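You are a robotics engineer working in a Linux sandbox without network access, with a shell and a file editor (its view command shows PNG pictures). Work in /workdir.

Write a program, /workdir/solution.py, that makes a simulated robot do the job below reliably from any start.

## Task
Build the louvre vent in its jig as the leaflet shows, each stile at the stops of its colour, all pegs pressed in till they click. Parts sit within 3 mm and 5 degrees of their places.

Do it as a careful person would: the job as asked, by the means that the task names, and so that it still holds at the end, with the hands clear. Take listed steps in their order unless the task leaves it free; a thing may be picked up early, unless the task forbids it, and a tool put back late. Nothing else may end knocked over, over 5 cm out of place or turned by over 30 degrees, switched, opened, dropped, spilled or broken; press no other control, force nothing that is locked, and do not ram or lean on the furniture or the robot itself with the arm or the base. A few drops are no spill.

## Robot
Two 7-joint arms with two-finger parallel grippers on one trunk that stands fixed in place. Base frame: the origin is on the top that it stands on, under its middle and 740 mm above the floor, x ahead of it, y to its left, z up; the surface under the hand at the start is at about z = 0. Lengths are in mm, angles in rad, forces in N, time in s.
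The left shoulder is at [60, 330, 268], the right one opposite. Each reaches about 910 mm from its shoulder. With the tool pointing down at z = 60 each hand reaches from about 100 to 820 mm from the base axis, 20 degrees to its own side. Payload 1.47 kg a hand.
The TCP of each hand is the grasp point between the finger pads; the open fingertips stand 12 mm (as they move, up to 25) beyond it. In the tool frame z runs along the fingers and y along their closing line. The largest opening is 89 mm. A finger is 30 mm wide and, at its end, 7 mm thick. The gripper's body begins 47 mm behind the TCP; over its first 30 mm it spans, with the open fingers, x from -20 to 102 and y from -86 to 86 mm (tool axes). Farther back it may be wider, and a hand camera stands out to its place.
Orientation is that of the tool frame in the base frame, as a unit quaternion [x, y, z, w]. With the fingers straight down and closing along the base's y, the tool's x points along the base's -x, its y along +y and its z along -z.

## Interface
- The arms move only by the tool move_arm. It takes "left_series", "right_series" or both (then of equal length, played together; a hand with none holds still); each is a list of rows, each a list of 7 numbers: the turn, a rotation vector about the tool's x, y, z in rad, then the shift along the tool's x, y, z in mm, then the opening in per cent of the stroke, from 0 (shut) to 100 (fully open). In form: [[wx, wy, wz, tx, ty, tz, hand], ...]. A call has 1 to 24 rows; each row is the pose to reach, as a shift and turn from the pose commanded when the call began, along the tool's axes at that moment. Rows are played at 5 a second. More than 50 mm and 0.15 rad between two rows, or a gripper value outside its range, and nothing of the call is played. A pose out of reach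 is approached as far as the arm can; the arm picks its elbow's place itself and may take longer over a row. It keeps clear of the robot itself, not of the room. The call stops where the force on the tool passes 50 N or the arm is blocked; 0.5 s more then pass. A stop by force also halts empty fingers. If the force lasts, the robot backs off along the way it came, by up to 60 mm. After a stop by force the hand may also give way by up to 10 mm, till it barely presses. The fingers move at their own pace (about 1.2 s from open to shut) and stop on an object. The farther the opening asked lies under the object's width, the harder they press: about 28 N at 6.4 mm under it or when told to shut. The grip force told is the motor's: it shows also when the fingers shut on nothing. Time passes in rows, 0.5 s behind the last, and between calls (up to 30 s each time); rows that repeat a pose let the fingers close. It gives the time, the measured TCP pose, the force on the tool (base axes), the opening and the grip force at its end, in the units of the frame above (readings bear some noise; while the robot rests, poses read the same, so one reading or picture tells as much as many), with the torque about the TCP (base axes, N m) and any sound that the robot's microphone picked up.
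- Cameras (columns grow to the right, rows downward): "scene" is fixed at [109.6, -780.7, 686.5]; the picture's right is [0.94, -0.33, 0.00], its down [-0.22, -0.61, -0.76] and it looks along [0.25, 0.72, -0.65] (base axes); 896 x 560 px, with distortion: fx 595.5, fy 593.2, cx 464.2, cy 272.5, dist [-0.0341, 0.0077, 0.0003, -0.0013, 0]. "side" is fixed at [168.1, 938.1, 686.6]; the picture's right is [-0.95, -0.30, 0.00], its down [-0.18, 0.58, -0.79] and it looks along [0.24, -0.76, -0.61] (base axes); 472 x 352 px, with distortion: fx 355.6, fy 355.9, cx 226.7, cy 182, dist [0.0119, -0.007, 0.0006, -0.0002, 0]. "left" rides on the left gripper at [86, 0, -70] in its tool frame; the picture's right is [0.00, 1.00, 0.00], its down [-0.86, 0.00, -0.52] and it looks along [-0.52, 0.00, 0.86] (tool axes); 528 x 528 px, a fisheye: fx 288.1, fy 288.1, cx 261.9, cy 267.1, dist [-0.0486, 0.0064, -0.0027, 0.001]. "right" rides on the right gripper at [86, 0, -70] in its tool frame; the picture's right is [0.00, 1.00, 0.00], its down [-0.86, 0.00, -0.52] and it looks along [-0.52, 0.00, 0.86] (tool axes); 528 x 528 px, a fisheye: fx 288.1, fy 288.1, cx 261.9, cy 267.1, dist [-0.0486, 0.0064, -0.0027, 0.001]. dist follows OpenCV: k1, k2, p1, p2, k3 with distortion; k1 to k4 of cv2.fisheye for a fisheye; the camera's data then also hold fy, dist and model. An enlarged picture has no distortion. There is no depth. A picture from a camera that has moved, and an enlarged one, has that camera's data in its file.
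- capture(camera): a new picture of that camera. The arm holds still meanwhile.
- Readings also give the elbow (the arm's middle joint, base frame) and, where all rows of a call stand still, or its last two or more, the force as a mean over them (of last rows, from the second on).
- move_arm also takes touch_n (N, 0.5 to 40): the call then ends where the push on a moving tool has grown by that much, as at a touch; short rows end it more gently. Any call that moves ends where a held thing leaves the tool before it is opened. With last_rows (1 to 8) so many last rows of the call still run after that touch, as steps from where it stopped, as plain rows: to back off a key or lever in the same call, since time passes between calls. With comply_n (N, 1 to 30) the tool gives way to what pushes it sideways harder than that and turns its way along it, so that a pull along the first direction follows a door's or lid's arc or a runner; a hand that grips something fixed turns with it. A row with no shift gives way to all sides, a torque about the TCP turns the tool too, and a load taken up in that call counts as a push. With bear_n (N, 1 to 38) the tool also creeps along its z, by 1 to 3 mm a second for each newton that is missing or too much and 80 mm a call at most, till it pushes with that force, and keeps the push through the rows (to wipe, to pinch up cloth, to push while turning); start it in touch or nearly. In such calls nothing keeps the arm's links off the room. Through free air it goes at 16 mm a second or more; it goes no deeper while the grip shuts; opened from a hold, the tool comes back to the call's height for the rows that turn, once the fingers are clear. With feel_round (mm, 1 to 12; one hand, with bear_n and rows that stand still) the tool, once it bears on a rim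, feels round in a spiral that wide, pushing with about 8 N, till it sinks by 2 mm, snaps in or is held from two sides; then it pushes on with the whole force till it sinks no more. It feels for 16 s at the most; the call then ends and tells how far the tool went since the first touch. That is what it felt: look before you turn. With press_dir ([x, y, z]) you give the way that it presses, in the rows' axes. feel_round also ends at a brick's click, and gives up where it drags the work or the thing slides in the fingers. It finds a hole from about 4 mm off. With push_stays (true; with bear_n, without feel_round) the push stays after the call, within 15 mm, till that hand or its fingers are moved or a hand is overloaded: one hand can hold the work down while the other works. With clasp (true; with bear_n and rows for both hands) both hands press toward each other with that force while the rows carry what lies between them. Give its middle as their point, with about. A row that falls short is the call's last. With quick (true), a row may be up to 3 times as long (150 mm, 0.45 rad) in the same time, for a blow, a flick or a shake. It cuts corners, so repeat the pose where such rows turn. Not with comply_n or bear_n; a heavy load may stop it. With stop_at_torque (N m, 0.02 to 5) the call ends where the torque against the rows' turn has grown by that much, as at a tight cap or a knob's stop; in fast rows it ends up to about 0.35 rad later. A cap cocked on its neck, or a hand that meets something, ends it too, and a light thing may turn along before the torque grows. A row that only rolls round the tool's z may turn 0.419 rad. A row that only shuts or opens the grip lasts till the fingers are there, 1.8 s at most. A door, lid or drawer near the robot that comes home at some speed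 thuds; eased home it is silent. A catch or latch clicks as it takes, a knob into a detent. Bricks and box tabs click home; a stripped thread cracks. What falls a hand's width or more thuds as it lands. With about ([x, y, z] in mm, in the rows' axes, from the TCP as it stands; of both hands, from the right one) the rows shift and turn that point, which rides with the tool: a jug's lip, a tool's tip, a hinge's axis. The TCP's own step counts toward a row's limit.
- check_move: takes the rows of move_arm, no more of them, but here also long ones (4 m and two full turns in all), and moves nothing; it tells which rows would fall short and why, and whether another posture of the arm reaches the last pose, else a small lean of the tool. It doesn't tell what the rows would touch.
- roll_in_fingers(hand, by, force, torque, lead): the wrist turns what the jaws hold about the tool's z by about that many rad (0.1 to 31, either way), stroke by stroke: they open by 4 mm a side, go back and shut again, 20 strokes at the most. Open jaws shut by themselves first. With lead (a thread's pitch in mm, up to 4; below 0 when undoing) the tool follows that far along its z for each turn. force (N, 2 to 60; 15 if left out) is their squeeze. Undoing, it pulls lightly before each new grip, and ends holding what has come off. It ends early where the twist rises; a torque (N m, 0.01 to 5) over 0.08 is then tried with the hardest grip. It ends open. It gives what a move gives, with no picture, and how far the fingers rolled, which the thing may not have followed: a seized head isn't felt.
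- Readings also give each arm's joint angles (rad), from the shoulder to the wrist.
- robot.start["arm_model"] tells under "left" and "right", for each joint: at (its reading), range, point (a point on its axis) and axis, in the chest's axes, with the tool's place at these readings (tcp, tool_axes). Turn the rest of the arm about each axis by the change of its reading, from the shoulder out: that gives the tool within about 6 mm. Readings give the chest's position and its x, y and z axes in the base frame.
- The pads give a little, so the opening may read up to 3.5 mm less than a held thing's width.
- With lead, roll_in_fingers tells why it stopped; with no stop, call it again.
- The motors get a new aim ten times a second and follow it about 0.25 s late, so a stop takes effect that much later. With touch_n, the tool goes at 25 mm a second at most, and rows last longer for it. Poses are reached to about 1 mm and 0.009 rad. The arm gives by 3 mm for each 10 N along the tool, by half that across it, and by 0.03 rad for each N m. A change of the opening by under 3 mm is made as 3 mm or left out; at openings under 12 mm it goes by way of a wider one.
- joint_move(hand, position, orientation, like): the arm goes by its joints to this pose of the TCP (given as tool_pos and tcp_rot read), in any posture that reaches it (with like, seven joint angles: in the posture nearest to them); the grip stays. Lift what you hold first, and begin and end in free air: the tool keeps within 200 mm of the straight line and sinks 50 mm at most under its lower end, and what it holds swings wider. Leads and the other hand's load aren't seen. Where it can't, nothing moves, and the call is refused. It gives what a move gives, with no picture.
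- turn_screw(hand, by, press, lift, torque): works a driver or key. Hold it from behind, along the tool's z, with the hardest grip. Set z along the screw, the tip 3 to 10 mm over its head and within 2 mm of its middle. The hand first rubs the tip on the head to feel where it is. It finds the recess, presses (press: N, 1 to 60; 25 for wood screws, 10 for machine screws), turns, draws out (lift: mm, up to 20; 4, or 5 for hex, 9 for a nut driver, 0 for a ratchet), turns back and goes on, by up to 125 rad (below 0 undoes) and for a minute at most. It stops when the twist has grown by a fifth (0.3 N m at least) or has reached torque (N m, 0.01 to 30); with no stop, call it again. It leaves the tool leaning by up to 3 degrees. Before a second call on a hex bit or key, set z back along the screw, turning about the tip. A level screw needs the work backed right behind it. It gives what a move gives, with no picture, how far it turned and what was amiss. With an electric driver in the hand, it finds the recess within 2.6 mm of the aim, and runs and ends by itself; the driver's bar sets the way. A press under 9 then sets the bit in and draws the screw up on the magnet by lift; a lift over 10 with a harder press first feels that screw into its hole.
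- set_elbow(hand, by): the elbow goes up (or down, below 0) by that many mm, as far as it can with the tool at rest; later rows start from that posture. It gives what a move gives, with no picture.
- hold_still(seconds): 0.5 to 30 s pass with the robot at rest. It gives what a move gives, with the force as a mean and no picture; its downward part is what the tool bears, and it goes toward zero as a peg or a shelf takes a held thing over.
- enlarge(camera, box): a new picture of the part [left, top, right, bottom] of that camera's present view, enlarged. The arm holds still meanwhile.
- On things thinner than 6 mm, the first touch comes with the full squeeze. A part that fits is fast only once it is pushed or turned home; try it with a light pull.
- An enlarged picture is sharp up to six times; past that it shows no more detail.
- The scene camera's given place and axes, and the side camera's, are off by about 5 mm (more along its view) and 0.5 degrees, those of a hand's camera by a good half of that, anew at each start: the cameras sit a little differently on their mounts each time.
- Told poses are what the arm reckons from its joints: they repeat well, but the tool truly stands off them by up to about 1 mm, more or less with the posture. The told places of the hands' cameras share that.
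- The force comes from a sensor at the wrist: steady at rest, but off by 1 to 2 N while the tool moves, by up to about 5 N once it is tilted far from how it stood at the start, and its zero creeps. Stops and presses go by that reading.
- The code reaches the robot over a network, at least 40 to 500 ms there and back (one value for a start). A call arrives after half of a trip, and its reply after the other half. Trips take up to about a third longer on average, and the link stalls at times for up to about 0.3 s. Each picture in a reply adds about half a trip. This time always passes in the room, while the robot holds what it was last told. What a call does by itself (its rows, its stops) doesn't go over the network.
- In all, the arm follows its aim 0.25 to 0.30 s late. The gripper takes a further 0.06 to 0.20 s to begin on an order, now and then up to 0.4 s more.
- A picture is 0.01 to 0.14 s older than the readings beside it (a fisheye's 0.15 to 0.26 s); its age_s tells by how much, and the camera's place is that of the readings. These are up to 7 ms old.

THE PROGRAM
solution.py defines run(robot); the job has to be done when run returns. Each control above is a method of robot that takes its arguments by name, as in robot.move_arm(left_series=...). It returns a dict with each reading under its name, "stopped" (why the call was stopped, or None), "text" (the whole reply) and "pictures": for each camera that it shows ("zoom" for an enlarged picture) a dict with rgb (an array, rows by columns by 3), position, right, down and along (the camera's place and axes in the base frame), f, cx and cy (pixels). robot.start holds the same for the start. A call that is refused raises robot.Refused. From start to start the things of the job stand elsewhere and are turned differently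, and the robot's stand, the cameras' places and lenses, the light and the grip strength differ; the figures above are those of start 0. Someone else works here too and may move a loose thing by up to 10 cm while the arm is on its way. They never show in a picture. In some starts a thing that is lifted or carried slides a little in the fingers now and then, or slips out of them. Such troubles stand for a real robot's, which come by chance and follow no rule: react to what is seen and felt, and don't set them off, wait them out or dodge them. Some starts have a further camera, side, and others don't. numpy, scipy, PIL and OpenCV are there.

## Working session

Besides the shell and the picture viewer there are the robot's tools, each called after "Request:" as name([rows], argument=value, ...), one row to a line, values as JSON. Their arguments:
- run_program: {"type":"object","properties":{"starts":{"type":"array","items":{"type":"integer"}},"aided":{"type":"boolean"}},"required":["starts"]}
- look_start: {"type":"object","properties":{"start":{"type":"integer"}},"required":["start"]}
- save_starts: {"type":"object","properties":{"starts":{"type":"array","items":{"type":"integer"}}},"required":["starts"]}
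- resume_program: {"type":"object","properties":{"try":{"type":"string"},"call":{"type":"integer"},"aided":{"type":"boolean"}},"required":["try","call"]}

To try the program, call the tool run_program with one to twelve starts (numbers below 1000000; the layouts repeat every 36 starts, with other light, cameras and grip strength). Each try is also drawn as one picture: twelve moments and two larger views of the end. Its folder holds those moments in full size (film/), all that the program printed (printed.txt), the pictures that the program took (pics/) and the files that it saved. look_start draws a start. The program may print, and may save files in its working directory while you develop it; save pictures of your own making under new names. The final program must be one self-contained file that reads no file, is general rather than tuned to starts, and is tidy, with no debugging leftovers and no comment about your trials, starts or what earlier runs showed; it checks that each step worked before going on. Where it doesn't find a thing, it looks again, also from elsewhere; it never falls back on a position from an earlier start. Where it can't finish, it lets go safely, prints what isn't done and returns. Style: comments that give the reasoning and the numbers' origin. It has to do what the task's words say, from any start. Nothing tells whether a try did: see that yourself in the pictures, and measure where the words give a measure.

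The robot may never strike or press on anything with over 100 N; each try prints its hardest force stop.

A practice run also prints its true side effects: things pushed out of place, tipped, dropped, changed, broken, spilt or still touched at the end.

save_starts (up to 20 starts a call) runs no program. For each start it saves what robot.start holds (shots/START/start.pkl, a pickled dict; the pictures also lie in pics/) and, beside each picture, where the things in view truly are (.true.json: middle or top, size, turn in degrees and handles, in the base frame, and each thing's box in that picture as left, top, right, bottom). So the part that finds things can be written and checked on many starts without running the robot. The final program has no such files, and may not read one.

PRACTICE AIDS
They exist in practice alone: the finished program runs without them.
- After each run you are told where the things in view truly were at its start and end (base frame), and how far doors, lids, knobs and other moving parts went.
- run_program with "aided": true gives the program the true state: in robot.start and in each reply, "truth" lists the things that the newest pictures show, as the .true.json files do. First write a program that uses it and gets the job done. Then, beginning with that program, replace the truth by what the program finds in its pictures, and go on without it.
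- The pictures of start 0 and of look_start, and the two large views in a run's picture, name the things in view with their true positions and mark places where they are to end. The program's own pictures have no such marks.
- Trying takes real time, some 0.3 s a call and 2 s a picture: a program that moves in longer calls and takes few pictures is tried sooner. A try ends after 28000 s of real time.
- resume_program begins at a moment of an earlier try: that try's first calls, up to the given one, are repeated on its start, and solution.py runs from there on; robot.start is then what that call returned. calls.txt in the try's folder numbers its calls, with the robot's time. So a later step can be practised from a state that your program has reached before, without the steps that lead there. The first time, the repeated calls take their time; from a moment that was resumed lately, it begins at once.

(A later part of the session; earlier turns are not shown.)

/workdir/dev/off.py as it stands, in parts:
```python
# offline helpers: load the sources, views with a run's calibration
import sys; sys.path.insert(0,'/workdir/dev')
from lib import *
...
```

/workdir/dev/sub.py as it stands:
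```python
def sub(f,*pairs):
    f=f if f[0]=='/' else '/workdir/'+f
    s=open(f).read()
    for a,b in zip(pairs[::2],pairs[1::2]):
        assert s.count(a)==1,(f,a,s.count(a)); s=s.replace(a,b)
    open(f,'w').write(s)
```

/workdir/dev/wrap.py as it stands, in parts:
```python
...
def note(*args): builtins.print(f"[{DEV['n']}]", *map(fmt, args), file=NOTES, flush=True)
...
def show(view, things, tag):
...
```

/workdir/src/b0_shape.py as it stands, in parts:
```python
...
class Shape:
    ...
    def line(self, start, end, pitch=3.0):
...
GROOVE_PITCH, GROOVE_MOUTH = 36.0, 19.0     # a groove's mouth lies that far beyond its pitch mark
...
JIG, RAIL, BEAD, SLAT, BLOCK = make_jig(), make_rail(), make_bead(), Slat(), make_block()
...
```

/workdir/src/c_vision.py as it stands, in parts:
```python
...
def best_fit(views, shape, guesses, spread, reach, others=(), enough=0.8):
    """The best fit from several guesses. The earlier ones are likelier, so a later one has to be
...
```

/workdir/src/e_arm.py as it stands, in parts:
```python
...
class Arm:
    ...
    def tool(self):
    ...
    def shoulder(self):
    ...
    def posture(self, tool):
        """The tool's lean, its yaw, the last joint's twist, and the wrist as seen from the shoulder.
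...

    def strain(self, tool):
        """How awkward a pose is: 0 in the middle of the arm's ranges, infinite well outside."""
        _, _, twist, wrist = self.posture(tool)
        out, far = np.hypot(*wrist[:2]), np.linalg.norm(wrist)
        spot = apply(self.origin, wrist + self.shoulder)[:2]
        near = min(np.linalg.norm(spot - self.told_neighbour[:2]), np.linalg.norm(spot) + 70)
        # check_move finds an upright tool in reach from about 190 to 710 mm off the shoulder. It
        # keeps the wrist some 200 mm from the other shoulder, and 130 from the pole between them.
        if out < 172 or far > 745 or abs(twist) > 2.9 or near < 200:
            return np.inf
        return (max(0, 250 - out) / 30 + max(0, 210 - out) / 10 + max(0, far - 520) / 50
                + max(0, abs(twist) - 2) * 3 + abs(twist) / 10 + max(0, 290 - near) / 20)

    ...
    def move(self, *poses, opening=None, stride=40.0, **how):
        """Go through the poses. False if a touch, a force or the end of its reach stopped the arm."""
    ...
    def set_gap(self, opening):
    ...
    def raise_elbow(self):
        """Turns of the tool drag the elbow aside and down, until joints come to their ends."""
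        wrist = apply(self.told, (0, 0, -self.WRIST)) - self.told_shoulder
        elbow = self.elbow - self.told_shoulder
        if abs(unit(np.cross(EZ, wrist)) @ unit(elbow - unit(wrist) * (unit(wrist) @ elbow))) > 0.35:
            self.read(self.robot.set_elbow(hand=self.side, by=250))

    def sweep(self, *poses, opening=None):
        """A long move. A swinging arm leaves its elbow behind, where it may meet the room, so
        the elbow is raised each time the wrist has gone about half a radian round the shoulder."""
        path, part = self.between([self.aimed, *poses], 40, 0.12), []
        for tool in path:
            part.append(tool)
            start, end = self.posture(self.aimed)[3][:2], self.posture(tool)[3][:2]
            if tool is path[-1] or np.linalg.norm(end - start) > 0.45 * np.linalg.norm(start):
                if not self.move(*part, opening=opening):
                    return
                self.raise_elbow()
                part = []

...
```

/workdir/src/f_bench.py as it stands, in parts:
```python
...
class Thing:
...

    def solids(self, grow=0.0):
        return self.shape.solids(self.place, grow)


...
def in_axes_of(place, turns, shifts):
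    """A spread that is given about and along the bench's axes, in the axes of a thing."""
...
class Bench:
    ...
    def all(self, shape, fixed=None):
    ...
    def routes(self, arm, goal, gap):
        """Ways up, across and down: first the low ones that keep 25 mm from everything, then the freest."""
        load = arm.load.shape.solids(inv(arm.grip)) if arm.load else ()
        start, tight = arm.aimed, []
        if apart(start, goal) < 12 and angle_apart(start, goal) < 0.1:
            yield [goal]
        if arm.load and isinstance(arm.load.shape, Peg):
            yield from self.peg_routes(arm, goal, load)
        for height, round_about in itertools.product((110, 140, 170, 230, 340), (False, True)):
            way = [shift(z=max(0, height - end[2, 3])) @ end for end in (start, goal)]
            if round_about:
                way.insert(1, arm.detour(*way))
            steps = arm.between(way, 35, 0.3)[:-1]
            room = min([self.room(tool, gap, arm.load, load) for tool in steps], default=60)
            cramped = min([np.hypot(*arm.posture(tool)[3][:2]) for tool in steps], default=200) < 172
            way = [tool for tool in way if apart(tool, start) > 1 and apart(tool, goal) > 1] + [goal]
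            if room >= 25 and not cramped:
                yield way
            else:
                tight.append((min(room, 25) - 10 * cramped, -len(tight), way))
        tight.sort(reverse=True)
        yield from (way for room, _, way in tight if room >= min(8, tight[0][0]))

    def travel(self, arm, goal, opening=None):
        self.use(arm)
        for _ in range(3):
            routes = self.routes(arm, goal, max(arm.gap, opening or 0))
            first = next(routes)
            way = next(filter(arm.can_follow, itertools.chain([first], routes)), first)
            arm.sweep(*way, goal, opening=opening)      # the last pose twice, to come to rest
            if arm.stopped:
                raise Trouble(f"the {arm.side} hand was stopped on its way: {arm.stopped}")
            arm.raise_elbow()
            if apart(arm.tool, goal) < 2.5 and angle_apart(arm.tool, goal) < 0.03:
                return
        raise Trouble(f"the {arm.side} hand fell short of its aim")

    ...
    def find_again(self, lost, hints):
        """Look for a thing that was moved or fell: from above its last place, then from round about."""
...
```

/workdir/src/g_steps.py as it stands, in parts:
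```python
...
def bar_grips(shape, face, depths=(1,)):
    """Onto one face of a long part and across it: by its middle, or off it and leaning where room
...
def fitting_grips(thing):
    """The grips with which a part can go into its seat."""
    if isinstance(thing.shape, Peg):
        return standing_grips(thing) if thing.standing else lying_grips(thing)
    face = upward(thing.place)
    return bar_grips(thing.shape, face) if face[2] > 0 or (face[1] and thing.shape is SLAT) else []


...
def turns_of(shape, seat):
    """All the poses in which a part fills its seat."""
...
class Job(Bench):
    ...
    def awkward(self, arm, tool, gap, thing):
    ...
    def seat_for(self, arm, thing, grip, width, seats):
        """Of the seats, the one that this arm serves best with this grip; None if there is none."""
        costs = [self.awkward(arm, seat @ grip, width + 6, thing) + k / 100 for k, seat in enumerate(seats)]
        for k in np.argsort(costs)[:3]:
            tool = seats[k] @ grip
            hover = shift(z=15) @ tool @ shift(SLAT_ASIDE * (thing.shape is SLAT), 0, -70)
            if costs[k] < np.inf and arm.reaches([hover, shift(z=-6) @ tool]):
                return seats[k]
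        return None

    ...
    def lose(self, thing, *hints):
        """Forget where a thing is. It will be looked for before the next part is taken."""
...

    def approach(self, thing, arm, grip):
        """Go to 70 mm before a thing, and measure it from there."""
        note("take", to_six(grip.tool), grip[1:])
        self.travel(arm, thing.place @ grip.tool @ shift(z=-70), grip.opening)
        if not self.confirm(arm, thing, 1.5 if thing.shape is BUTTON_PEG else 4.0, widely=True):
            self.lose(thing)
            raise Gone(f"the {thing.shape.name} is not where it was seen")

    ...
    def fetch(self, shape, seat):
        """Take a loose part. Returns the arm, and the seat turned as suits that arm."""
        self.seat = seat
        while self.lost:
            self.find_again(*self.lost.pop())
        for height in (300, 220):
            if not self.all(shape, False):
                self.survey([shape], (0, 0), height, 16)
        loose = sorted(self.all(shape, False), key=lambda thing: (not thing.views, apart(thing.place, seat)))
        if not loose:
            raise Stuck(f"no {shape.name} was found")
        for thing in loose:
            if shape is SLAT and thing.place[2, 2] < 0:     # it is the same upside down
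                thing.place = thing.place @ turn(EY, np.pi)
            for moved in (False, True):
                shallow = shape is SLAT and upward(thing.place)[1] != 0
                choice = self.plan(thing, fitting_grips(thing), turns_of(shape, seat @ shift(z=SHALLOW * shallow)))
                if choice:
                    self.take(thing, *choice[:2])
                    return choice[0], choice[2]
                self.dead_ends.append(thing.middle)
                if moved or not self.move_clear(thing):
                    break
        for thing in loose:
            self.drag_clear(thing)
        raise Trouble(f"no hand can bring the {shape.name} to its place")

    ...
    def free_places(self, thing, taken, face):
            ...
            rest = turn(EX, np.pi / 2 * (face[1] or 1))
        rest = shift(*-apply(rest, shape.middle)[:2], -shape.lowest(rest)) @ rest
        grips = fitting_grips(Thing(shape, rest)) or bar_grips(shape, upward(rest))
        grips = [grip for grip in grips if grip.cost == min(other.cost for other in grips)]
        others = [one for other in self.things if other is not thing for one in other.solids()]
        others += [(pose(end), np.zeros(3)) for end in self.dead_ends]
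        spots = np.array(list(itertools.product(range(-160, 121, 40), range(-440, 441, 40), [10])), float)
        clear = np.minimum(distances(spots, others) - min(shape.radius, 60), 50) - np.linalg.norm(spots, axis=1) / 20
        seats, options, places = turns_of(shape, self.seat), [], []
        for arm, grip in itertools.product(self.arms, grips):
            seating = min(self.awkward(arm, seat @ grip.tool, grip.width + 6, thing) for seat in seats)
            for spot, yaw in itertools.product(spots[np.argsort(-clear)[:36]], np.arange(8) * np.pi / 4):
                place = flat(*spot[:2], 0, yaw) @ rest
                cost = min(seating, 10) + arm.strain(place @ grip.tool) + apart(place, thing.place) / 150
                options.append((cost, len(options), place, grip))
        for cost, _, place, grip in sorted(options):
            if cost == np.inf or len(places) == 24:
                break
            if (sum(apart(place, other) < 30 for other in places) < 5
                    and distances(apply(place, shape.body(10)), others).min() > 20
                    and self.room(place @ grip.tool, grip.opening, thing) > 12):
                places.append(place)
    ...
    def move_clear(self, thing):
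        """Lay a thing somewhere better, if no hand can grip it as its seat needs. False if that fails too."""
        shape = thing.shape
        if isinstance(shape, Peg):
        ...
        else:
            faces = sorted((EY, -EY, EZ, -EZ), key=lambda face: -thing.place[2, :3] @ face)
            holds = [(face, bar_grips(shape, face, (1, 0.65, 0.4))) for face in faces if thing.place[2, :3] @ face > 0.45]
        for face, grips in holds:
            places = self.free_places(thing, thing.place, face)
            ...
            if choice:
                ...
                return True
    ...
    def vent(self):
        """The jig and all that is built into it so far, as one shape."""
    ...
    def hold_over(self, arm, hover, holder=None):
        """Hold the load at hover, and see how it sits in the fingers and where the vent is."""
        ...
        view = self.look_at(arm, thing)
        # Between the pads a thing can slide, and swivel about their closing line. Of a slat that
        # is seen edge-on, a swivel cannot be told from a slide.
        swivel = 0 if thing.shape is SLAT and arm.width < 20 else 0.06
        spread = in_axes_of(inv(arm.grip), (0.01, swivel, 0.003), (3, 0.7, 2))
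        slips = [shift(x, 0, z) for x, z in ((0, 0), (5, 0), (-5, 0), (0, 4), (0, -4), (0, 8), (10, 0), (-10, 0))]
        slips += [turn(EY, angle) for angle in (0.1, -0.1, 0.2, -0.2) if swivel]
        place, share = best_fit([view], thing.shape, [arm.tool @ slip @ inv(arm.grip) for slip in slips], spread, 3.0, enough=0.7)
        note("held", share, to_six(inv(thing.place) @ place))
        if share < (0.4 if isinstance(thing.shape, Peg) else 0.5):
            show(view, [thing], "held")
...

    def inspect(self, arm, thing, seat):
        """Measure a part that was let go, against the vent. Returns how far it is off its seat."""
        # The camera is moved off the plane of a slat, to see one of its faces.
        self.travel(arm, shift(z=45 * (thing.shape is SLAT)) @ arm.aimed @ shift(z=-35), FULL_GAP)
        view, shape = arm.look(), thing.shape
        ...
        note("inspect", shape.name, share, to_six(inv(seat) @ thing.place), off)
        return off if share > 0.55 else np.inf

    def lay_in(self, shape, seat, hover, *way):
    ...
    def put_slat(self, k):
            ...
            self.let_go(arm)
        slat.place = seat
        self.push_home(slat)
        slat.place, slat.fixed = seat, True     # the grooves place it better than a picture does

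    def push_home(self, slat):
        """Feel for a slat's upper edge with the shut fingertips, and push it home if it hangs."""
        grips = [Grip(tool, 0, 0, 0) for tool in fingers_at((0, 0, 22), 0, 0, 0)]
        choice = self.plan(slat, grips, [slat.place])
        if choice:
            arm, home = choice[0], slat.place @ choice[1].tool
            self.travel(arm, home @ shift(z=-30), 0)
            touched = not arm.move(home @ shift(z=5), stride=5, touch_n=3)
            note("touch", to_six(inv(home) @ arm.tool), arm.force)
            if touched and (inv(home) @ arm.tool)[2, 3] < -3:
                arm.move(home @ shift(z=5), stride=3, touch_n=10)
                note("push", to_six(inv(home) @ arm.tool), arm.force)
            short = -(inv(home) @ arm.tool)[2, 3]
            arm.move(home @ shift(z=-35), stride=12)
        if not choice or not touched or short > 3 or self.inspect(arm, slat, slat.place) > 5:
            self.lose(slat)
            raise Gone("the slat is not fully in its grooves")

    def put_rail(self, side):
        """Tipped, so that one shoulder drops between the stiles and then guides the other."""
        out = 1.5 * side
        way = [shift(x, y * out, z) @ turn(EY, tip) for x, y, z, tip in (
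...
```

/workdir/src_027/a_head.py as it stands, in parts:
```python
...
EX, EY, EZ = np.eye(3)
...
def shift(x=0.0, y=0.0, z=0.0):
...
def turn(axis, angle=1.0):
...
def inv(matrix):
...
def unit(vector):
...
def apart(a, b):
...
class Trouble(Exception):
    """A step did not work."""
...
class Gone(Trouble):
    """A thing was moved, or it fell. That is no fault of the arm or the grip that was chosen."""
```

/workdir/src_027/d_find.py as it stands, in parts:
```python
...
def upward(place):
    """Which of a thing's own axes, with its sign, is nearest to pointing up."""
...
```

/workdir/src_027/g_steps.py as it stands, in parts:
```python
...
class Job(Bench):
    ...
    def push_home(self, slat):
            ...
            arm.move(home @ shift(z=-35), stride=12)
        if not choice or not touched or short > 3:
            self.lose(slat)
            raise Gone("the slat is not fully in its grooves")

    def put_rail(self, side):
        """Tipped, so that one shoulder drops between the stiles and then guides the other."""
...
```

```bash
cd /workdir; rm -rf src_030; cp -r src src_030; cat > /tmp/e1.py <<'EOF'
import sys; sys.path.insert(0,'/workdir/dev')
from sub import sub
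sub('src/e_arm.py',
'''    def strain(self, tool):
''','''    def cramp(self, tool):
        """By how many mm a pose lies too near the shoulder; below 0 if it does not.

        check_move finds an upright tool in reach from about 190 mm off the shoulder. But once the
        wrist's bending joint (by the arm's model, 247 mm behind the TCP and 76 mm aside) is within
        168 mm of it, the elbow is bent to its end and swings far out. An arm that stands well to
        the jig's right has furniture there.
        """
        fingers = tool[:3, 2]
        behind = tool[:3, 3] - 247 * fingers - self.shoulder
        joint = behind - 76 * unit(behind - fingers * (fingers @ behind))
        folded = 168 - np.linalg.norm(np.maximum(joint, (-np.inf, -np.inf, 0)))
        return max(172 - np.hypot(*self.posture(tool)[3][:2]), folded if self.hemmed else -np.inf)

    @property
    def hemmed(self):
        return self.shoulder[1] < -200

    def strain(self, tool):
''',
'''        out, far = np.hypot(*wrist[:2]), np.linalg.norm(wrist)
''','''        cramp, far = self.cramp(tool), np.linalg.norm(wrist)
''',
'''        # check_move finds an upright tool in reach from about 190 to 710 mm off the shoulder. It
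        # keeps the wrist some 200 mm from the other shoulder, and 130 from the pole between them.
        if out < 172 or far > 745 or abs(twist) > 2.9 or near < 200:
            return np.inf
        return (max(0, 250 - out) / 30 + max(0, 210 - out) / 10 + max(0, far - 520) / 50
''','''        # check_move finds an upright tool in reach up to about 710 mm off the shoulder. It keeps
        # the wrist some 200 mm from the other shoulder, and 130 from the pole between them.
        if cramp > 0 or far > 745 or abs(twist) > 2.9 or near < 200:
            return np.inf
        return (max(0, 78 + cramp) / 30 + max(0, 38 + cramp) / 10 + max(0, far - 520) / 50
''',
'''unit(wrist) @ elbow))) > 0.35:''','''unit(wrist) @ elbow))) > (0.25 if self.hemmed else 0.35):''',
'''        the elbow is raised each time the wrist has gone about half a radian round the shoulder."""''',
'''        the elbow is raised each time the wrist has gone about half a radian round the shoulder,
        and every few rows where room is short."""''',
'''            if tool is path[-1] or np.linalg.norm(end - start) > 0.45 * np.linalg.norm(start):
''','''            swung = np.linalg.norm(end - start) > 0.45 * np.linalg.norm(start)
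            if tool is path[-1] or swung or (self.hemmed and len(part) >= (4 if self.cramp(tool) > -60 else 8)):
''')
sub('src/f_bench.py',
'''            cramped = min([np.hypot(*arm.posture(tool)[3][:2]) for tool in steps], default=200) < 172
''','''            cramped = any(arm.cramp(tool) > 0 for tool in steps)
''')
EOF
python3 /tmp/e1.py; cat dev/off.py; grep -n "\!\!" runs/030_start4[02345]/notes.txt | cut -c1-200 | head -60
```

```text
# offline helpers: load the sources, views with a run's calibration
import sys; sys.path.insert(0,'/workdir/dev')
from lib import *
import pickle
def note(*a): print(*a)
def show(*a): pass
for _f in sorted(glob.glob('/workdir/src/*.py')): exec(compile(open(_f).read(),_f,'exec'))
CAM=pose((86,0,-70),np.array([[0,1,0],[-0.8558,0,-0.5173],[-0.5173,0,0.8558]]).T)
def state(run,k='*'): return pickle.load(open(sorted(glob.glob(f'/workdir/runs/{run}/state{k}*.pkl') or glob.glob(f'/workdir/runs/{run}*/state{k}*.pkl'))[-1],'rb'))
def picfile(run,n):
    d=sorted(glob.glob(f'/workdir/runs/{run}*'))[0]
    if not os.path.exists(d+'/log.txt'): return glob.glob(f'{d}/pics/{n:03d}_*.png')[0]
    ns=[int(l.split()[0]) for l in open(d+'/log.txt') if l.split()[1] in ('capture','enlarge')]
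    fs=sorted(glob.glob(d+'/pics/*.png'),key=lambda f:int(os.path.basename(f).split('_')[0]))
    return fs[len(fs)-len(ns):][ns.index(n)]
def getview(run,n,arm,gap=88.8):
    f=picfile(run,n)
    v=View(loadpic(f),inv(arm['origin']),arm['mount'],[],arm['tint'])
    v.tool=inv(arm['origin'])@v.told@inv(CAM); v.blockers=[(v.tool@m,h+1) for m,h in hand_boxes(gap)[:8]]
    return v
def overlay(view,items,s=2,others=()):
    im=cv2.resize(view.rgb.astype(np.uint8),None,fx=s,fy=s,interpolation=cv2.INTER_CUBIC)
    for shape,place in items:
        _,px,*_=drawn_edges(view,shape,place,others)
        for u in px: cv2.circle(im,tuple(np.round(((u+0.5)*s-0.5)*16).astype(int)),14,(0,255,0),-1,cv2.LINE_AA,4)
    return im
import re
SH={s.name:s for s in list(globals().values()) if isinstance(s,Shape)}
def p6(t):
    v=np.array([float(x) for x in re.findall(r'-?\d+\.?\d*(?:e-?\d+)?',t)][:6]); v[:3]=np.radians(v[:3]); return from_six(v)
def f6(m): a=to_six(m); return f"<{np.degrees(a[:3]).round(1)} {a[3:].round(1)}>"
def events(run):
    d=sorted(glob.glob(f'/workdir/runs/{run}*'))[0]; st=state(run); arms={a['side']:a for a in st['arms']}
    for l in open(d+'/notes.txt'):
        m=re.match(r'\[(\d+)\] (\w+) (.*)',l)
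        if not m: continue
        n,kind,rest=int(m[1]),m[2],m[3]
        if kind=='take': grip=p6(rest); wd=[float(x) for x in re.findall(r'\d+\.?\d*',rest[rest.index('>'):].replace('float64',''))]
        if kind=='confirm':
            m=re.match(r'(.*) (left|right) ',rest); shape,side=SH[m[1]],m[2]
        if kind in('confirm','held'): yield n,kind,shape,arms[side],grip,wd,rest
runs/030_start40/notes.txt:69:[141] !! blue stile: the blue stile did not come between the fingers
runs/030_start40/notes.txt:127:[259] !! slat 3: the slat slipped out of the fingers
runs/030_start40/notes.txt:218:[464] !! corner peg: the corner peg slipped out of the fingers
runs/030_start40/notes.txt:327:[722] !! corner peg: the corner peg did not come between the fingers
runs/030_start40/notes.txt:418:[824] !! corner peg: the corner peg did not come between the fingers
runs/030_start40/notes.txt:442:[856] !! corner peg: the corner peg did not come between the fingers
runs/030_start40/notes.txt:549:[961] !! corner peg: the corner peg did not come between the fingers
runs/030_start40/notes.txt:579:[998] !! corner peg: the corner peg did not come between the fingers
runs/030_start40/notes.txt:674:[1100] !! corner peg: the corner peg did not come between the fingers
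runs/030_start40/notes.txt:698:[1136] !! corner peg: the corner peg did not come between the fingers
runs/030_start40/notes.txt:870:[1459] !! button peg: the button peg slipped out of the fingers
runs/030_start40/notes.txt:900:[1520] !! button peg: the button peg slipped out of the fingers
runs/030_start40/notes.txt:920:[1609] !! button peg: the right hand was stopped on its way: stopped in row 2 (right hand): the arm was blocked (forearm on something outside); the commanded pose is now
runs/030_start40/notes.txt:921:[1613] !! button peg: the right hand was stopped on its way: stopped in row 6 (right hand): the arm was blocked (forearm on something outside); the commanded pose is now
runs/030_start40/notes.txt:922:[1617] !! button peg: the right hand was stopped on its way: stopped in row 10 (right hand): the arm was blocked (forearm on something outside); the commanded pose is no
runs/030_start40/notes.txt:923:[1621] !! button peg: the right hand was stopped on its way: stopped in row 9 (right hand): the arm was blocked (forearm on something outside); the commanded pose is now
runs/030_start40/notes.txt:924:[1625] !! button peg: the right hand was stopped on its way: stopped in row 6 (right hand): the arm was blocked (forearm on something outside); the commanded pose is now
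runs/030_start40/notes.txt:925:[1629] !! button peg: the right hand was stopped on its way: stopped in row 6 (right hand): the arm was blocked (forearm on something outside); the commanded pose is now
runs/030_start40/notes.txt:926:[1633] !! button peg: the right hand was stopped on its way: stopped in row 7 (right hand): the arm was blocked (forearm on something outside); the commanded pose is now
runs/030_start40/notes.txt:927:[1633] !! Traceback (most recent call last): /   File "solution.py", line 2335, in run /     (job.attempt(name, step) if hasattr(job, 'attempt') else step()) /      ~~~~
runs/030_start40/notes.txt:928:[1644] !! end 24 button peg 3389s cpu 559s
runs/030_start42/notes.txt:129:[320] !! slat 4: the slat is not fully in its grooves
runs/030_start42/notes.txt:144:[345] !! slat 4: the slat had to be turned over
runs/030_start42/notes.txt:157:[362] !! slat 4: the slat did not come between the fingers
runs/030_start42/notes.txt:169:[380] !! slat 4: the slat did not come between the fingers
runs/030_start42/notes.txt:318:[723] !! button peg: the button peg was not gripped
runs/030_start42/notes.txt:392:[911] !! end 30 button peg 2555s cpu 227s
runs/030_start43/notes.txt:264:[667] !! button peg: the right hand fell short of its aim
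runs/030_start43/notes.txt:309:[842] !! button peg: the right hand was stopped on its way: stopped in row 8 (right hand): the arm was blocked (forearm on something outside); the commanded pose is now 
runs/030_start43/notes.txt:310:[846] !! button peg: the right hand was stopped on its way: stopped in row 2 (right hand): the arm was blocked (forearm on something outside); the commanded pose is now 
runs/030_start43/notes.txt:311:[850] !! button peg: the right hand was stopped on its way: stopped in row 2 (right hand): the arm was blocked (forearm on something outside); the commanded pose is now 
runs/030_start43/notes.txt:312:[854] !! button peg: the right hand was stopped on its way: stopped in row 2 (right hand): the arm was blocked (forearm on something outside); the commanded pose is now 
runs/030_start43/notes.txt:313:[858] !! button peg: the right hand was stopped on its way: stopped in row 7 (right hand): the arm was blocked (forearm on something outside); the commanded pose is now 
runs/030_start43/notes.txt:314:[862] !! button peg: the right hand was stopped on its way: stopped in row 4 (right hand): the arm was blocked (forearm on something outside); the commanded pose is now 
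runs/030_start43/notes.txt:315:[866] !! button peg: the right hand was stopped on its way: stopped in row 4 (right hand): the arm was blocked (forearm on something outside); the commanded pose is now 
runs/030_start43/notes.txt:316:[870] !! button peg: the right hand was stopped on its way: stopped in row 4 (right hand): the arm was blocked (forearm on something outside); the commanded pose is now 
runs/030_start43/notes.txt:317:[870] !! Traceback (most recent call last): /   File "solution.py", line 2335, in run /     (job.attempt(name, step) if hasattr(job, 'attempt') else step()) /      ~~~~~
runs/030_start43/notes.txt:318:[884] !! end 26 button peg 1896s cpu 118s
runs/030_start44/notes.txt:137:[325] !! slat 4: the slat is not fully in its grooves
runs/030_start44/notes.txt:152:[350] !! slat 4: the slat had to be turned over
runs/030_start44/notes.txt:187:[430] !! slat 5: the slat is not fully in its grooves
runs/030_start44/notes.txt:234:[471] !! slat 5: the slat had to be turned over
runs/030_start44/notes.txt:389:[779] !! button peg: the right hand was stopped on its way: stopped in row 14 (right hand): the arm was blocked (forearm on something outside); the commanded pose is now
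runs/030_start44/notes.txt:390:[783] !! button peg: the right hand was stopped on its way: stopped in row 4 (right hand): the arm was blocked (forearm on something outside); the commanded pose is now 
runs/030_start44/notes.txt:391:[787] !! button peg: the right hand was stopped on its way: stopped in row 4 (right hand): the arm was blocked (forearm on something outside); the commanded pose is now 
runs/030_start44/notes.txt:392:[791] !! button peg: the right hand was stopped on its way: stopped in row 5 (right hand): the arm was blocked (forearm on something outside); the commanded pose is now 
runs/030_start44/notes.txt:393:[795] !! button peg: the right hand was stopped on its way: stopped in row 6 (right hand): the arm was blocked (forearm on something outside); the commanded pose is now 
runs/030_start44/notes.txt:394:[799] !! button peg: the right hand was stopped on its way: stopped in row 6 (right hand): the arm was blocked (forearm on something outside); the commanded pose is now 
runs/030_start44/notes.txt:395:[803] !! button peg: the right hand was stopped on its way: stopped in row 6 (right hand): the arm was blocked (forearm on something outside); the commanded pose is now 
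runs/030_start44/notes.txt:396:[807] !! button peg: the right hand was stopped on its way: stopped in row 7 (right hand): the arm was blocked (forearm on something outside); the commanded pose is now 
runs/030_start44/notes.txt:397:[807] !! Traceback (most recent call last): /   File "solution.py", line 2335, in run /     (job.attempt(name, step) if hasattr(job, 'attempt') else step()) /      ~~~~~
runs/030_start44/notes.txt:398:[818] !! end 23 button peg 2642s cpu 471s
runs/030_start45/notes.txt:74:[143] !! blue stile: the blue stile slipped out of the fingers
runs/030_start45/notes.txt:208:[467] !! corner peg: the corner peg slipped out of the fingers
runs/030_start45/notes.txt:217:[490] !! corner peg: the corner peg did not come between the fingers
runs/030_start45/notes.txt:307:[710] !! button peg: the right hand was stopped on its way: stopped in row 13 (right hand): the arm was blocked (forearm on something outside); the commanded pose is now
runs/030_start45/notes.txt:308:[714] !! button peg: the right hand was stopped on its way: stopped in row 2 (right hand): the arm was blocked (forearm on something outside); the commanded pose is now 
runs/030_start45/notes.txt:309:[718] !! button peg: the right hand was stopped on its way: stopped in row 2 (right hand): the arm was blocked (forearm on something outside); the commanded pose is now 
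runs/030_start45/notes.txt:310:[722] !! button peg: the right hand was stopped on its way: stopped in row 2 (right hand): the arm was blocked (forearm on something outside); the commanded pose is now 
runs/030_start45/notes.txt:311:[726] !! button peg: the right hand was stopped on its way: stopped in row 2 (right hand): the arm was blocked (forearm on something outside); the commanded pose is now grep: warning: stray \ before !
grep: warning: stray \ before !
```

```bash
cd /workdir/dev; python3 k2.py 030_start45:680:722 | cut -c1-190; sed -n 285,307p ../runs/030_start45/notes.txt | cut -c1-200; cat t8.py t6.py
```

```text
702 move_arm 24 tcp [ 307. -306.   88.] sw -0.19 elbow [  39. -385.  560.] out 263 [ 0.36 -0.23 -0.99  2.86  0.81  1.05 -2.62] 
703 move_arm 2 tcp [ 307. -306.   67.] sw -0.05 elbow [  87. -367.  562.] out 264 [ 0.43 -0.06 -1.04  2.83  0.95  1.1  -2.77] 
705 move_arm 4 tcp [ 317. -253.   27.] sw 0.19 elbow [ 168. -312.  545.] out 246 [ 0.55  0.24 -0.89  2.82  1.38  1.2  -2.99] 
707 move_arm 1 tcp [ 317. -253.   27.] sw 0.19 elbow [ 168. -312.  545.] out 246 [ 0.55  0.24 -0.89  2.82  1.38  1.2  -2.99] 
708 move_arm 3 tcp [ 317. -253.   62.] sw -0.05 elbow [  94. -360.  562.] out 246 [ 0.57 -0.06 -0.96  2.88  1.18  1.02 -2.79] 
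710 move_arm 15 tcp [ 241. -204.   56.] sw -1.19 elbow [ -91. -555.  391.] out 184 [ 0.79 -1.09 -1.83  3.16 -0.92  0.67 -0.69] BLOCK
711 move_arm 2 tcp [ 239. -205.   56.] sw -1.2 elbow [ -94. -554.  390.] out 182 [ 0.78 -1.1  -1.81  3.17 -0.94  0.69 -0.68] BLOCK
714 move_arm 16 tcp [ 236. -207.   52.] sw -1.2 elbow [ -94. -554.  390.] out 181 [ 0.78 -1.1  -1.81  3.17 -0.97  0.7  -0.66] BLOCK
715 move_arm 2 tcp [ 235. -207.   52.] sw -1.2 elbow [ -96. -552.  390.] out 181 [ 0.77 -1.1  -1.8   3.17 -0.98  0.72 -0.65] BLOCK
718 move_arm 15 tcp [ 231. -210.   50.] sw -1.21 elbow [ -99. -552.  388.] out 180 [ 0.76 -1.11 -1.79  3.17 -1.01  0.75 -0.63] BLOCK
719 move_arm 2 tcp [ 231. -210.   50.] sw -1.21 elbow [-101. -550.  388.] out 180 [ 0.75 -1.11 -1.79  3.17 -1.01  0.75 -0.64] BLOCK
722 move_arm 15 tcp [ 229. -212.   48.] sw -1.22 elbow [-102. -551.  386.] out 180 [ 0.75 -1.12 -1.78  3.17 -1.03  0.77 -0.62] BLOCK

[650]       true-est inspect [-0.6 -1.5 -0.6]
[650] inspect cover bead 0.86 <[ 0.1 -0.3 -0.1] [0.6 0.3 0.1]> 0.87
[650] ===== 22 cover bead 1202s
[652] take <[  0. 180.   0.] [-0.   0.  26.3]> (np.float64(32.0), np.float64(46.0), np.float64(0.0))
[658] confirm cover bead left 0.95 <[ 0.1 -0.1 -0.1] [-0.9  0.8  0.6]>
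[658]       true-est take [ 0.2  0.1 -0.7]
[660] confirm cover bead left 0.90 <[0.2 0.1 0. ] [-0.1  0.2  0.2]>
[660]       true-est take [ 0.1  0.3 -0.9]
[668] held 0.87 <[ 0.2  0.  -0.1] [ 0.5 -0.2 -0. ]>
[668] sight 0.77 <[-0.4 -0.1 -0.1] [-0.3 -0.3  0.6]>
[668]       true-est held [-0.8 -0.7 -0.9]
[670] in <[-0.   0.1 -0.1] [ 0.4  0.2 -0.5]> [-0.5  0.2  1.5]
[675] sight 0.73 <[ 0.  -0.2 -0. ] [-0.1  0.1  0.5]>
[675]       true-est inspect [-0.8 -1.  -0.6]
[675] inspect cover bead 0.88 <[ 0.1  0.4 -0.1] [-0.3 -0.3 -1.1]> 1.82
[675] ===== 23 button peg 1250s
[677] take <[120.   -0.1 134. ] [-21.7   0.   28. ]> (np.float64(16.0), np.float64(26.0), 1.2)
[681] confirm button peg left 0.74 <[0.1 0.8 0. ] [-0.9  0.6 -2. ]>
[683] confirm button peg left 0.77 <[-0.  -0.1  0. ] [ 0.6 -0.2 -0.6]>
[700] take <[  0.1 145.8  -0. ] [-19.9   0.   45.1]> (np.float64(16.0), np.float64(26.0), np.float64(1.4940734060233036))
[704] confirm button peg right 0.67 <[ 0.3  1.4 -0.1] [1.1 0.8 1.6]>
[706] confirm button peg right 0.67 <[-0.1  0.4 -0. ] [-1.3  0.2  0.3]>
[710] !! button peg: the right hand was stopped on its way: stopped in row 13 (right hand): the arm was blocked (forearm on something outside); the commanded pose is now the measured one
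from fake import *
import glob
def lostjob(path):
    st=pickle.load(open(path,'rb'))
    import fake
    fake.state=lambda run,k: st
    job=fakejob(None)
    return job,st
if __name__=='__main__':
    job,st=lostjob(sys.argv[1])
    for t in job.things: print(t.shape.name, f6(t.place), t.fixed)
    for n,p,h in st['lost']: print('lost',n,f6(p))
from falls import *
import off, multiprocessing
def one(i):
    c=CASES[i]; job,views,new=setup(*c); t=time.time(); off.__dict__['note']=lambda *a: None
    f=f'/tmp/fall_{c[0]}_{c[1]}.pkl'
    if not os.path.exists(f):
        finds=[x for j in range(1,min(len(views),3)) for x in job.search_fallen(None,views[j-1:j+1],c[2],c[3][:3,3],[])]
        pickle.dump([(m,x.place) for m,x in finds],open(f,'wb'))
    finds=pickle.load(open(f,'rb'))
    if not finds: return f"{i} none"
    mark,place=max(finds,key=lambda f:f[0]); thing=Thing(c[2],place); job.things.append(thing); k=c[1]; t=time.time()
    if c[2] is SLAT:
        ends=[apply(s.place,((k-8)*36+19,0,40)) for s in job.all(RED_STILE)+job.all(BLUE_STILE)]
        seat=pose((ends[0]+ends[1])/2)@turn(EX,np.pi/4)@shift(z=22-49.5)
    else: seat={4:flat(-91,0,12,-np.pi/2),5:flat(91,0,12,-np.pi/2),11:shift(0,-117,12),12:shift(0,117,12),21:flat(-91,0,52,-np.pi/2)}[k]
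    for o in job.all(c[2],False):
        if o is not thing: o.fixed=True
    ev=[]
    def take(th,arm,grip): ev.append(f"{arm.side} w{grip.width:.0f} c{grip.cost:.1f}"); arm.load,arm.grip=th,grip.tool
    def lay(arm,place):
        th=arm.load; arm.load=None; th.place=place; ev.append(f"lay {th.middle.round()} up{upward(place)}")
    job.take,job.lay_down,job.drag_clear=take,lay,lambda t:ev.append("DRAG")
    for _ in range(3):
        try: job.fetch(c[2],seat); break
        except Trouble as e: ev.append(str(e)[:12])
    return f"{i} {c[2].name} {mark:.2f} d{np.linalg.norm(apply(place,c[2].middle)-new):.0f} {ev} {time.time()-t:.0f}s"
CASES=list(cases(sys.argv[2] if len(sys.argv)>2 else '027_*'))
if __name__=='__main__':
    cv2.setNumThreads(1)
    sel=[int(x) for x in sys.argv[1].split(',')] if len(sys.argv)>1 and sys.argv[1]!='all' else [i for i in range(len(CASES)) if i!=11]
    with multiprocessing.Pool(2) as p:
        for o in p.imap(one,sel): print(o,flush=True)
```

```bash
cd /workdir; cat > /tmp/e2.py <<'EOF'
import sys; sys.path.insert(0,'/workdir/dev')
from sub import sub
sub('src/e_arm.py',
'''                if not self.move(*part, opening=opening):
                    return
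                self.raise_elbow()
''','''                before = self.aimed
                if not self.move(*part, opening=opening):
                    if self.stopped:
                        trouble = Trouble(f"the {self.side} hand was stopped on its way: {self.stopped}")
                        self.move(before)
                        self.raise_elbow()
                        raise trouble
                    return
                self.raise_elbow()
''')
sub('src/f_bench.py',
'''            if arm.stopped:
                raise Trouble(f"the {arm.side} hand was stopped on its way: {arm.stopped}")
            arm.raise_elbow()
''','''            arm.raise_elbow()
''')
sub('src/g_steps.py',
'''        """Of the seats, the one that this arm serves best with this grip; None if there is none."""
        costs = [self.awkward(arm, seat @ grip, width + 6, thing) + k / 100 for k, seat in enumerate(seats)]
''','''        """Of the seats, the one that this arm serves best with this grip; None if there is none.
        Where they are not mere turns of one seat, they come in the order of their merit."""
        costs = [self.awkward(arm, seat @ grip, width + 6, thing) + k / (100 if apart(seat, seats[0]) < 1 else 8)
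                 for k, seat in enumerate(seats)]
''',
'''        seats, options, places = turns_of(shape, self.seat), [], []
''','''        spots = spots[np.argsort(-clear)]
        spots = [*spots[spots[:, 1] > 0][:20], *spots[spots[:, 1] <= 0][:20]]       # some for each arm
        seats, options, places = turns_of(shape, self.seat), [], []
''',
'''itertools.product(spots[np.argsort(-clear)[:36]], np.arange(8) * np.pi / 4)''','''itertools.product(spots, np.arange(8) * np.pi / 4)''',
'''apart(place, thing.place) / 150''','''apart(place, thing.place) / 100''',
# slat grips
'''    face = upward(thing.place)
    return bar_grips(thing.shape, face) if face[2] > 0 or (face[1] and thing.shape is SLAT) else []
''','''    face = thing.face
    if thing.shape is SLAT and face[2] > 0:     # its end toward the camera has to stay in the picture
        return [grip for grip in bar_grips(SLAT, face) if inv(grip.tool)[0, 3] < 35]
    return bar_grips(thing.shape, face) if face[2] > 0 or (face[1] and thing.shape is SLAT) else []
''')
EOF
python3 /tmp/e2.py; cat dev/h1.py; grep -n "upward(" src/*.py
```

```text
import sys,glob,re,numpy as np,collections
def nums(t): return [float(x) for x in re.findall(r'-?\d+\.?\d*(?:e-?\d+)?',t.replace('float64',''))]
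for pat in sys.argv[1:]:
    R=collections.defaultdict(list)
    for d in sorted(glob.glob(f'/workdir/runs/{pat}')):
        for l in open(d+'/notes.txt'):
            l=l[l.index(']')+1:].strip()
            if l.startswith('take'): g=nums(l)
            if l.startswith('confirm'): shape=re.match(r'confirm (.*) (left|right)',l)[1]
            if l.startswith('held'): h=nums(l)
            if l.startswith('true-est held'):
                e=np.linalg.norm(nums(l)); back=-g[3]*np.sign(abs(g[0])-90) if abs(g[0])>170 or abs(g[1])>170 else 999
                R[shape,round(g[6]),round(back) if shape=='slat' else 0].append((round(e,1),round(np.linalg.norm(h[4:]),1)))
    print(pat)
    for k,v in sorted(R.items()): print(' ',k,len(v),'median',np.median([e for e,_ in v]),[(float(a),float(b)) for a,b in v if a>2.5])
src/d_find.py:16:def upward(place):
src/d_find.py:99:                if abs(above + (spots.mean(0) - shape.middle) @ upward(place)) < 12]
src/f_bench.py:20:        return self.middle[2] + ((self.shape.body(1e4) - self.shape.middle) @ upward(self.place)).max()
src/g_steps.py:254:                shallow = shape is SLAT and upward(thing.place)[1] != 0
src/g_steps.py:277:        grips = fitting_grips(Thing(shape, rest)) or bar_grips(shape, upward(rest))
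```

```bash
cd /workdir; cat > /tmp/e3.py <<'EOF'
import sys; sys.path.insert(0,'/workdir/dev')
from sub import sub
sub('src/f_bench.py',
'''    def solids(self, grow=0.0):
        return self.shape''','''    @property
    def faces(self):
        """The faces by which a long part can be lifted, the most upward first. A slat that
        stands or slants may be in a slot or in its grooves, and only comes out by its edge."""
        if self.shape is SLAT and self.place[2, 2] > 0.6:
            return [EZ]
        faces = sorted((EY, -EY, EZ, -EZ), key=lambda face: -self.place[2, :3] @ face)
        return [face for face in faces if self.place[2, :3] @ face > 0.45]

    def solids(self, grow=0.0):
        return self.shape''')
sub('src/g_steps.py',
'''    face = thing.face
    if thing.shape is SLAT and face[2] > 0:     # its end toward the camera has to stay in the picture
        return [grip for grip in bar_grips(SLAT, face) if inv(grip.tool)[0, 3] < 35]
    return bar_grips(thing.shape, face) if face[2] > 0 or (face[1] and thing.shape is SLAT) else []
''','''    for face in thing.faces[:1]:
        if thing.shape is SLAT:     # held by its edge, its end toward the camera has to stay in the picture
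            return [grip for grip in bar_grips(SLAT, face) if face[1] or inv(grip.tool)[0, 3] < 35]
        if face[2] > 0:
            return bar_grips(thing.shape, face)
    return []
''',
'''                shallow = shape is SLAT and upward(thing.place)[1] != 0
''','''                shallow = shape is SLAT and not any(face[2] for face in thing.faces[:1])
''',
'''            faces = sorted((EY, -EY, EZ, -EZ), key=lambda face: -thing.place[2, :3] @ face)
            holds = [(face, bar_grips(shape, face, (1, 0.65, 0.4))) for face in faces if thing.place[2, :3] @ face > 0.45]
''','''            holds = [(face, bar_grips(shape, face, (1, 0.65, 0.4))) for face in thing.faces]
''',
'''        # Between the pads a thing can slide, and swivel about their closing line. Of a slat that
        # is seen edge-on, a swivel cannot be told from a slide.
        swivel = 0 if thing.shape is SLAT and arm.width < 20 else 0.06
        spread = in_axes_of(inv(arm.grip), (0.01, swivel, 0.003), (3, 0.7, 2))
        slips = [shift(x, 0, z) for x, z in ((0, 0), (5, 0), (-5, 0), (0, 4), (0, -4), (0, 8), (10, 0), (-10, 0))]
        slips += [turn(EY, angle) for angle in (0.1, -0.1, 0.2, -0.2) if swivel]
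        place, share = best_fit([view], thing.shape, [arm.tool @ slip @ inv(arm.grip) for slip in slips], spread, 3.0, enough=0.7)
''','''        # Between the pads a thing can slide, and swivel about their closing line.
        spread = in_axes_of(inv(arm.grip), (0.01, 0.06, 0.003), (3, 0.7, 2))
        slips = [shift(x, 0, z) for x, z in ((0, 0), (5, 0), (-5, 0), (0, 4), (0, -4), (0, 8), (10, 0), (-10, 0))]
        slips += [turn(EY, angle) for angle in (0.1, -0.1, 0.2, -0.2)]
        guesses = [arm.tool @ slip @ inv(arm.grip) for slip in slips]
        if thing.shape is SLAT and arm.width < 20:      # seen edge-on, only its slide lengthwise shows
            spread, guesses = np.array([0.01, 0, 0.003, 3, 0.4, 0.3]), [thing.place @ shift(x) for x in (0, 4, -4, 8, -8)]
        place, share = best_fit([view], thing.shape, guesses, spread, 3.0, enough=0.7)
''',
'''    def inspect(self, arm, thing, seat):
        """Measure a part that was let go, against the vent. Returns how far it is off its seat."""
''','''    def inspect(self, arm, thing, seat):
        """Measure a part that was let go, against the vent. Returns how far it is off its seat.
        Slats are as pale as the wood round them, so fewer of their edges show."""
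''',
'''        return off if share > 0.55 else np.inf
''','''        return off if share > (0.33 if shape is SLAT else 0.55) else np.inf
''',
'''        for _ in range(3):
            into = self.hold_over(arm, seat @ shift(-1.5, 2.3, 68) @ spin) @ seat
''','''        for _ in range(3):
            if arm.width < 20:      # half way to the next mouths, with its lowest edge at the stiles' tops
                self.feel_depth(arm, mouth @ shift(y=GROOVE_PITCH / 2) @ turn(EX, np.pi / 4) @ shift(0, 3.7, 21.7) @ spin)
            into = self.hold_over(arm, seat @ shift(-1.5, 2.3, 68) @ spin) @ seat
''',
'''        slat.place = seat
        self.push_home(slat)
        slat.place, slat.fixed = seat, True     # the grooves place it better than a picture does

''','''        slat.place = seat
        arm = self.push_home(slat)
        if self.inspect(arm, slat, seat) > 8:       # what was felt may have been something else
            self.lose(slat)
            self.find_lost()
            slat = next((slat for slat in self.all(SLAT, False) if apart(slat.place, seat) < 9
                         and abs(slat.place[:3, 1] @ seat[:3, 1]) > 0.98), None)
            if slat is None:
                raise Gone("the slat is not in its grooves")
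        slat.place, slat.fixed, slat.views = seat, True, []     # the grooves place it better than a picture does

    def feel_depth(self, arm, place):
        """A slat slides in the fingers, and the camera cannot tell how deep. So it is stood on both
        stiles, which also levels it. It slants by 45 degrees there."""
        tool = place @ arm.grip
        self.travel(arm, shift(z=16) @ tool)
        touched = not arm.move(shift(z=-8) @ tool, stride=2.5, touch_n=10)
        rise = arm.tool[2, 3] - tool[2, 3]
        note("depth", rise * 2 ** 0.5, touched, arm.force)
        arm.move(shift(z=rise + 12) @ tool, stride=6)
        if not touched:
            raise Trouble("the slat is not in the fingers as it was")
        arm.grip = shift(z=rise * 2 ** 0.5) @ arm.grip

''',
'''        """Feel for a slat's upper edge with the shut fingertips, and push it home if it hangs."""
''','''        """Feel for a slat's upper edge with the shut fingertips, and push it home if it hangs.
        Returns the arm that did so."""
''',
'''            self.travel(arm, home @ shift(z=-30), 0)
''','''            self.travel(arm, home @ shift(z=-30))
            arm.set_gap(0)
''',
'''        if not choice or not touched or short > 3 or self.inspect(arm, slat, slat.place) > 5:
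            self.lose(slat)
            raise Gone("the slat is not fully in its grooves")
''','''        if not choice or not touched or short > 3:
            self.lose(slat)
            raise Gone("the slat is not fully in its grooves")
        return arm
''',
'''        self.seat = seat
        while self.lost:
            self.find_again(*self.lost.pop())
''','''        self.seat = seat
        self.find_lost()
''',
'''    def approach(self, thing, arm, grip):
''','''    def find_lost(self):
        while self.lost:
            self.find_again(*self.lost.pop())

    def approach(self, thing, arm, grip):
''')
EOF
python3 /tmp/e3.py; python3 build.py; grep -n "gap 10.5\| 10.5 " runs/030_*/log.txt | grep -i "touch_n': 3" | head; sed -n 640,900p runs/030_start37/notes.txt | cut -c1-200 | head -5; awk -F'[][]' '$2>=681' runs/030_start37/notes.txt | cut -c1-170 | grep -v "cand\|close" | tail -40
```

```text
runs/030_start38/log.txt:864:864 move_arm right {'right_series': 8, 'touch_n': 3} 2.2s 1314.5 [ 365.7 -106.9   82.9] [-0.2  0.1  4.3] 10.5 [ 0.34 -0.04 -0.01  2.7   1.41  0.74 -0.9 ] stopped in row 4 (right hand): the force on the tool changed by as much as was asked; the commanded pose now lies on the row's line, as far along as the tool got {'stopped in row 4 (right hand)': "the force on the tool changed by as much as was asked; the commanded pose now lies on the row's line, as far along as the tool got"}
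[681] !! button peg: the button peg did not come between the fingers
[690] take <[ -0.  145.8   0. ] [-19.9  -0.   45.1]> (np.float64(16.0), np.float64(21.0), np.float64(2.522130591672315))
[696] confirm button peg right 0.70 <[-0.1  1.3 -0. ] [ 0.7 -0.1  0.1]>
[698] confirm button peg right 0.69 <[ 0.   0.4 -0. ] [-0.8 -0.2  0.3]>
[706] held 0.69 <[-0.1 -0.5 -0. ] [-0.3 -0.9  0.9]>
[706] sight 0.79 <[0.1 0.4 0.3] [-0.1 -0.9  0.2]>
[706] holder 0.80 <[0.  0.  0.1] [-0.  -0.1  0. ]>
[708] in 14.31 <[ 0.1 -0.2 -0.1] [ -0.    0.3 -12.2]> [-0.2  1.   0.2]
[709] felt <[ 1.5 -0.1 -1.1] [ -0.3  -0.3 -15. ]> [-0.2  1.  -0.4]
[713] ===== 25 button peg 1580s
[720] take <[ -0.3 148.4   0.1] [-18.2  -0.1  46.6]> (np.float64(16.0), np.float64(26.0), 0.0)
[724] confirm button peg left 0.70 <[-0.  -0.5  0. ] [0.9 0.7 0.3]>
[724]       true-est take [ 1.2 -0.4  0.8]
[726] confirm button peg left 0.69 <[0.  0.6 0. ] [-0.4 -0.1  0.8]>
[726]       true-est take [ 1.1 -1.2  0.5]
[733] held 0.81 <[-0.7  1.   0. ] [-0.3 -0.6  0.8]>
[733] sight 0.61 <[0.1 0.1 0. ] [-0.3 -1.1  0.9]>
[733] holder 0.82 <[-0.  0. -0.] [ 0. -0. -0.]>
[733]       true-est held [ 0.  -1.  -1.3]
[735] in 14.94 <[0.1 0.  0.2] [  0.6   0.5 -15.5]> [-0.9  0.   1.1]
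[739]       true-est freed [-1.3 -1.7  0.1]
[739] ===== 26 button peg 1647s
[739] !! button peg: no hand can bring the button peg to its place
[739] !! button peg: no hand can bring the button peg to its place
[749] !! button peg: no hand can bring the button peg to its place
[749] !! button peg: no hand can bring the button peg to its place
[751] !! button peg: no hand can bring the button peg to its place
[751] !! button peg: no hand can bring the button peg to its place
[753] !! button peg: no hand can bring the button peg to its place
[753] !! button peg: no hand can bring the button peg to its place
[753] !! Traceback (most recent call last): /   File "solution.py", line 2335, in run /     (job.attempt(name, step) if hasattr(job, 'attempt') else step()) /      ~~~~~~
[753] !! end 26 button peg 1799s cpu 137s
```

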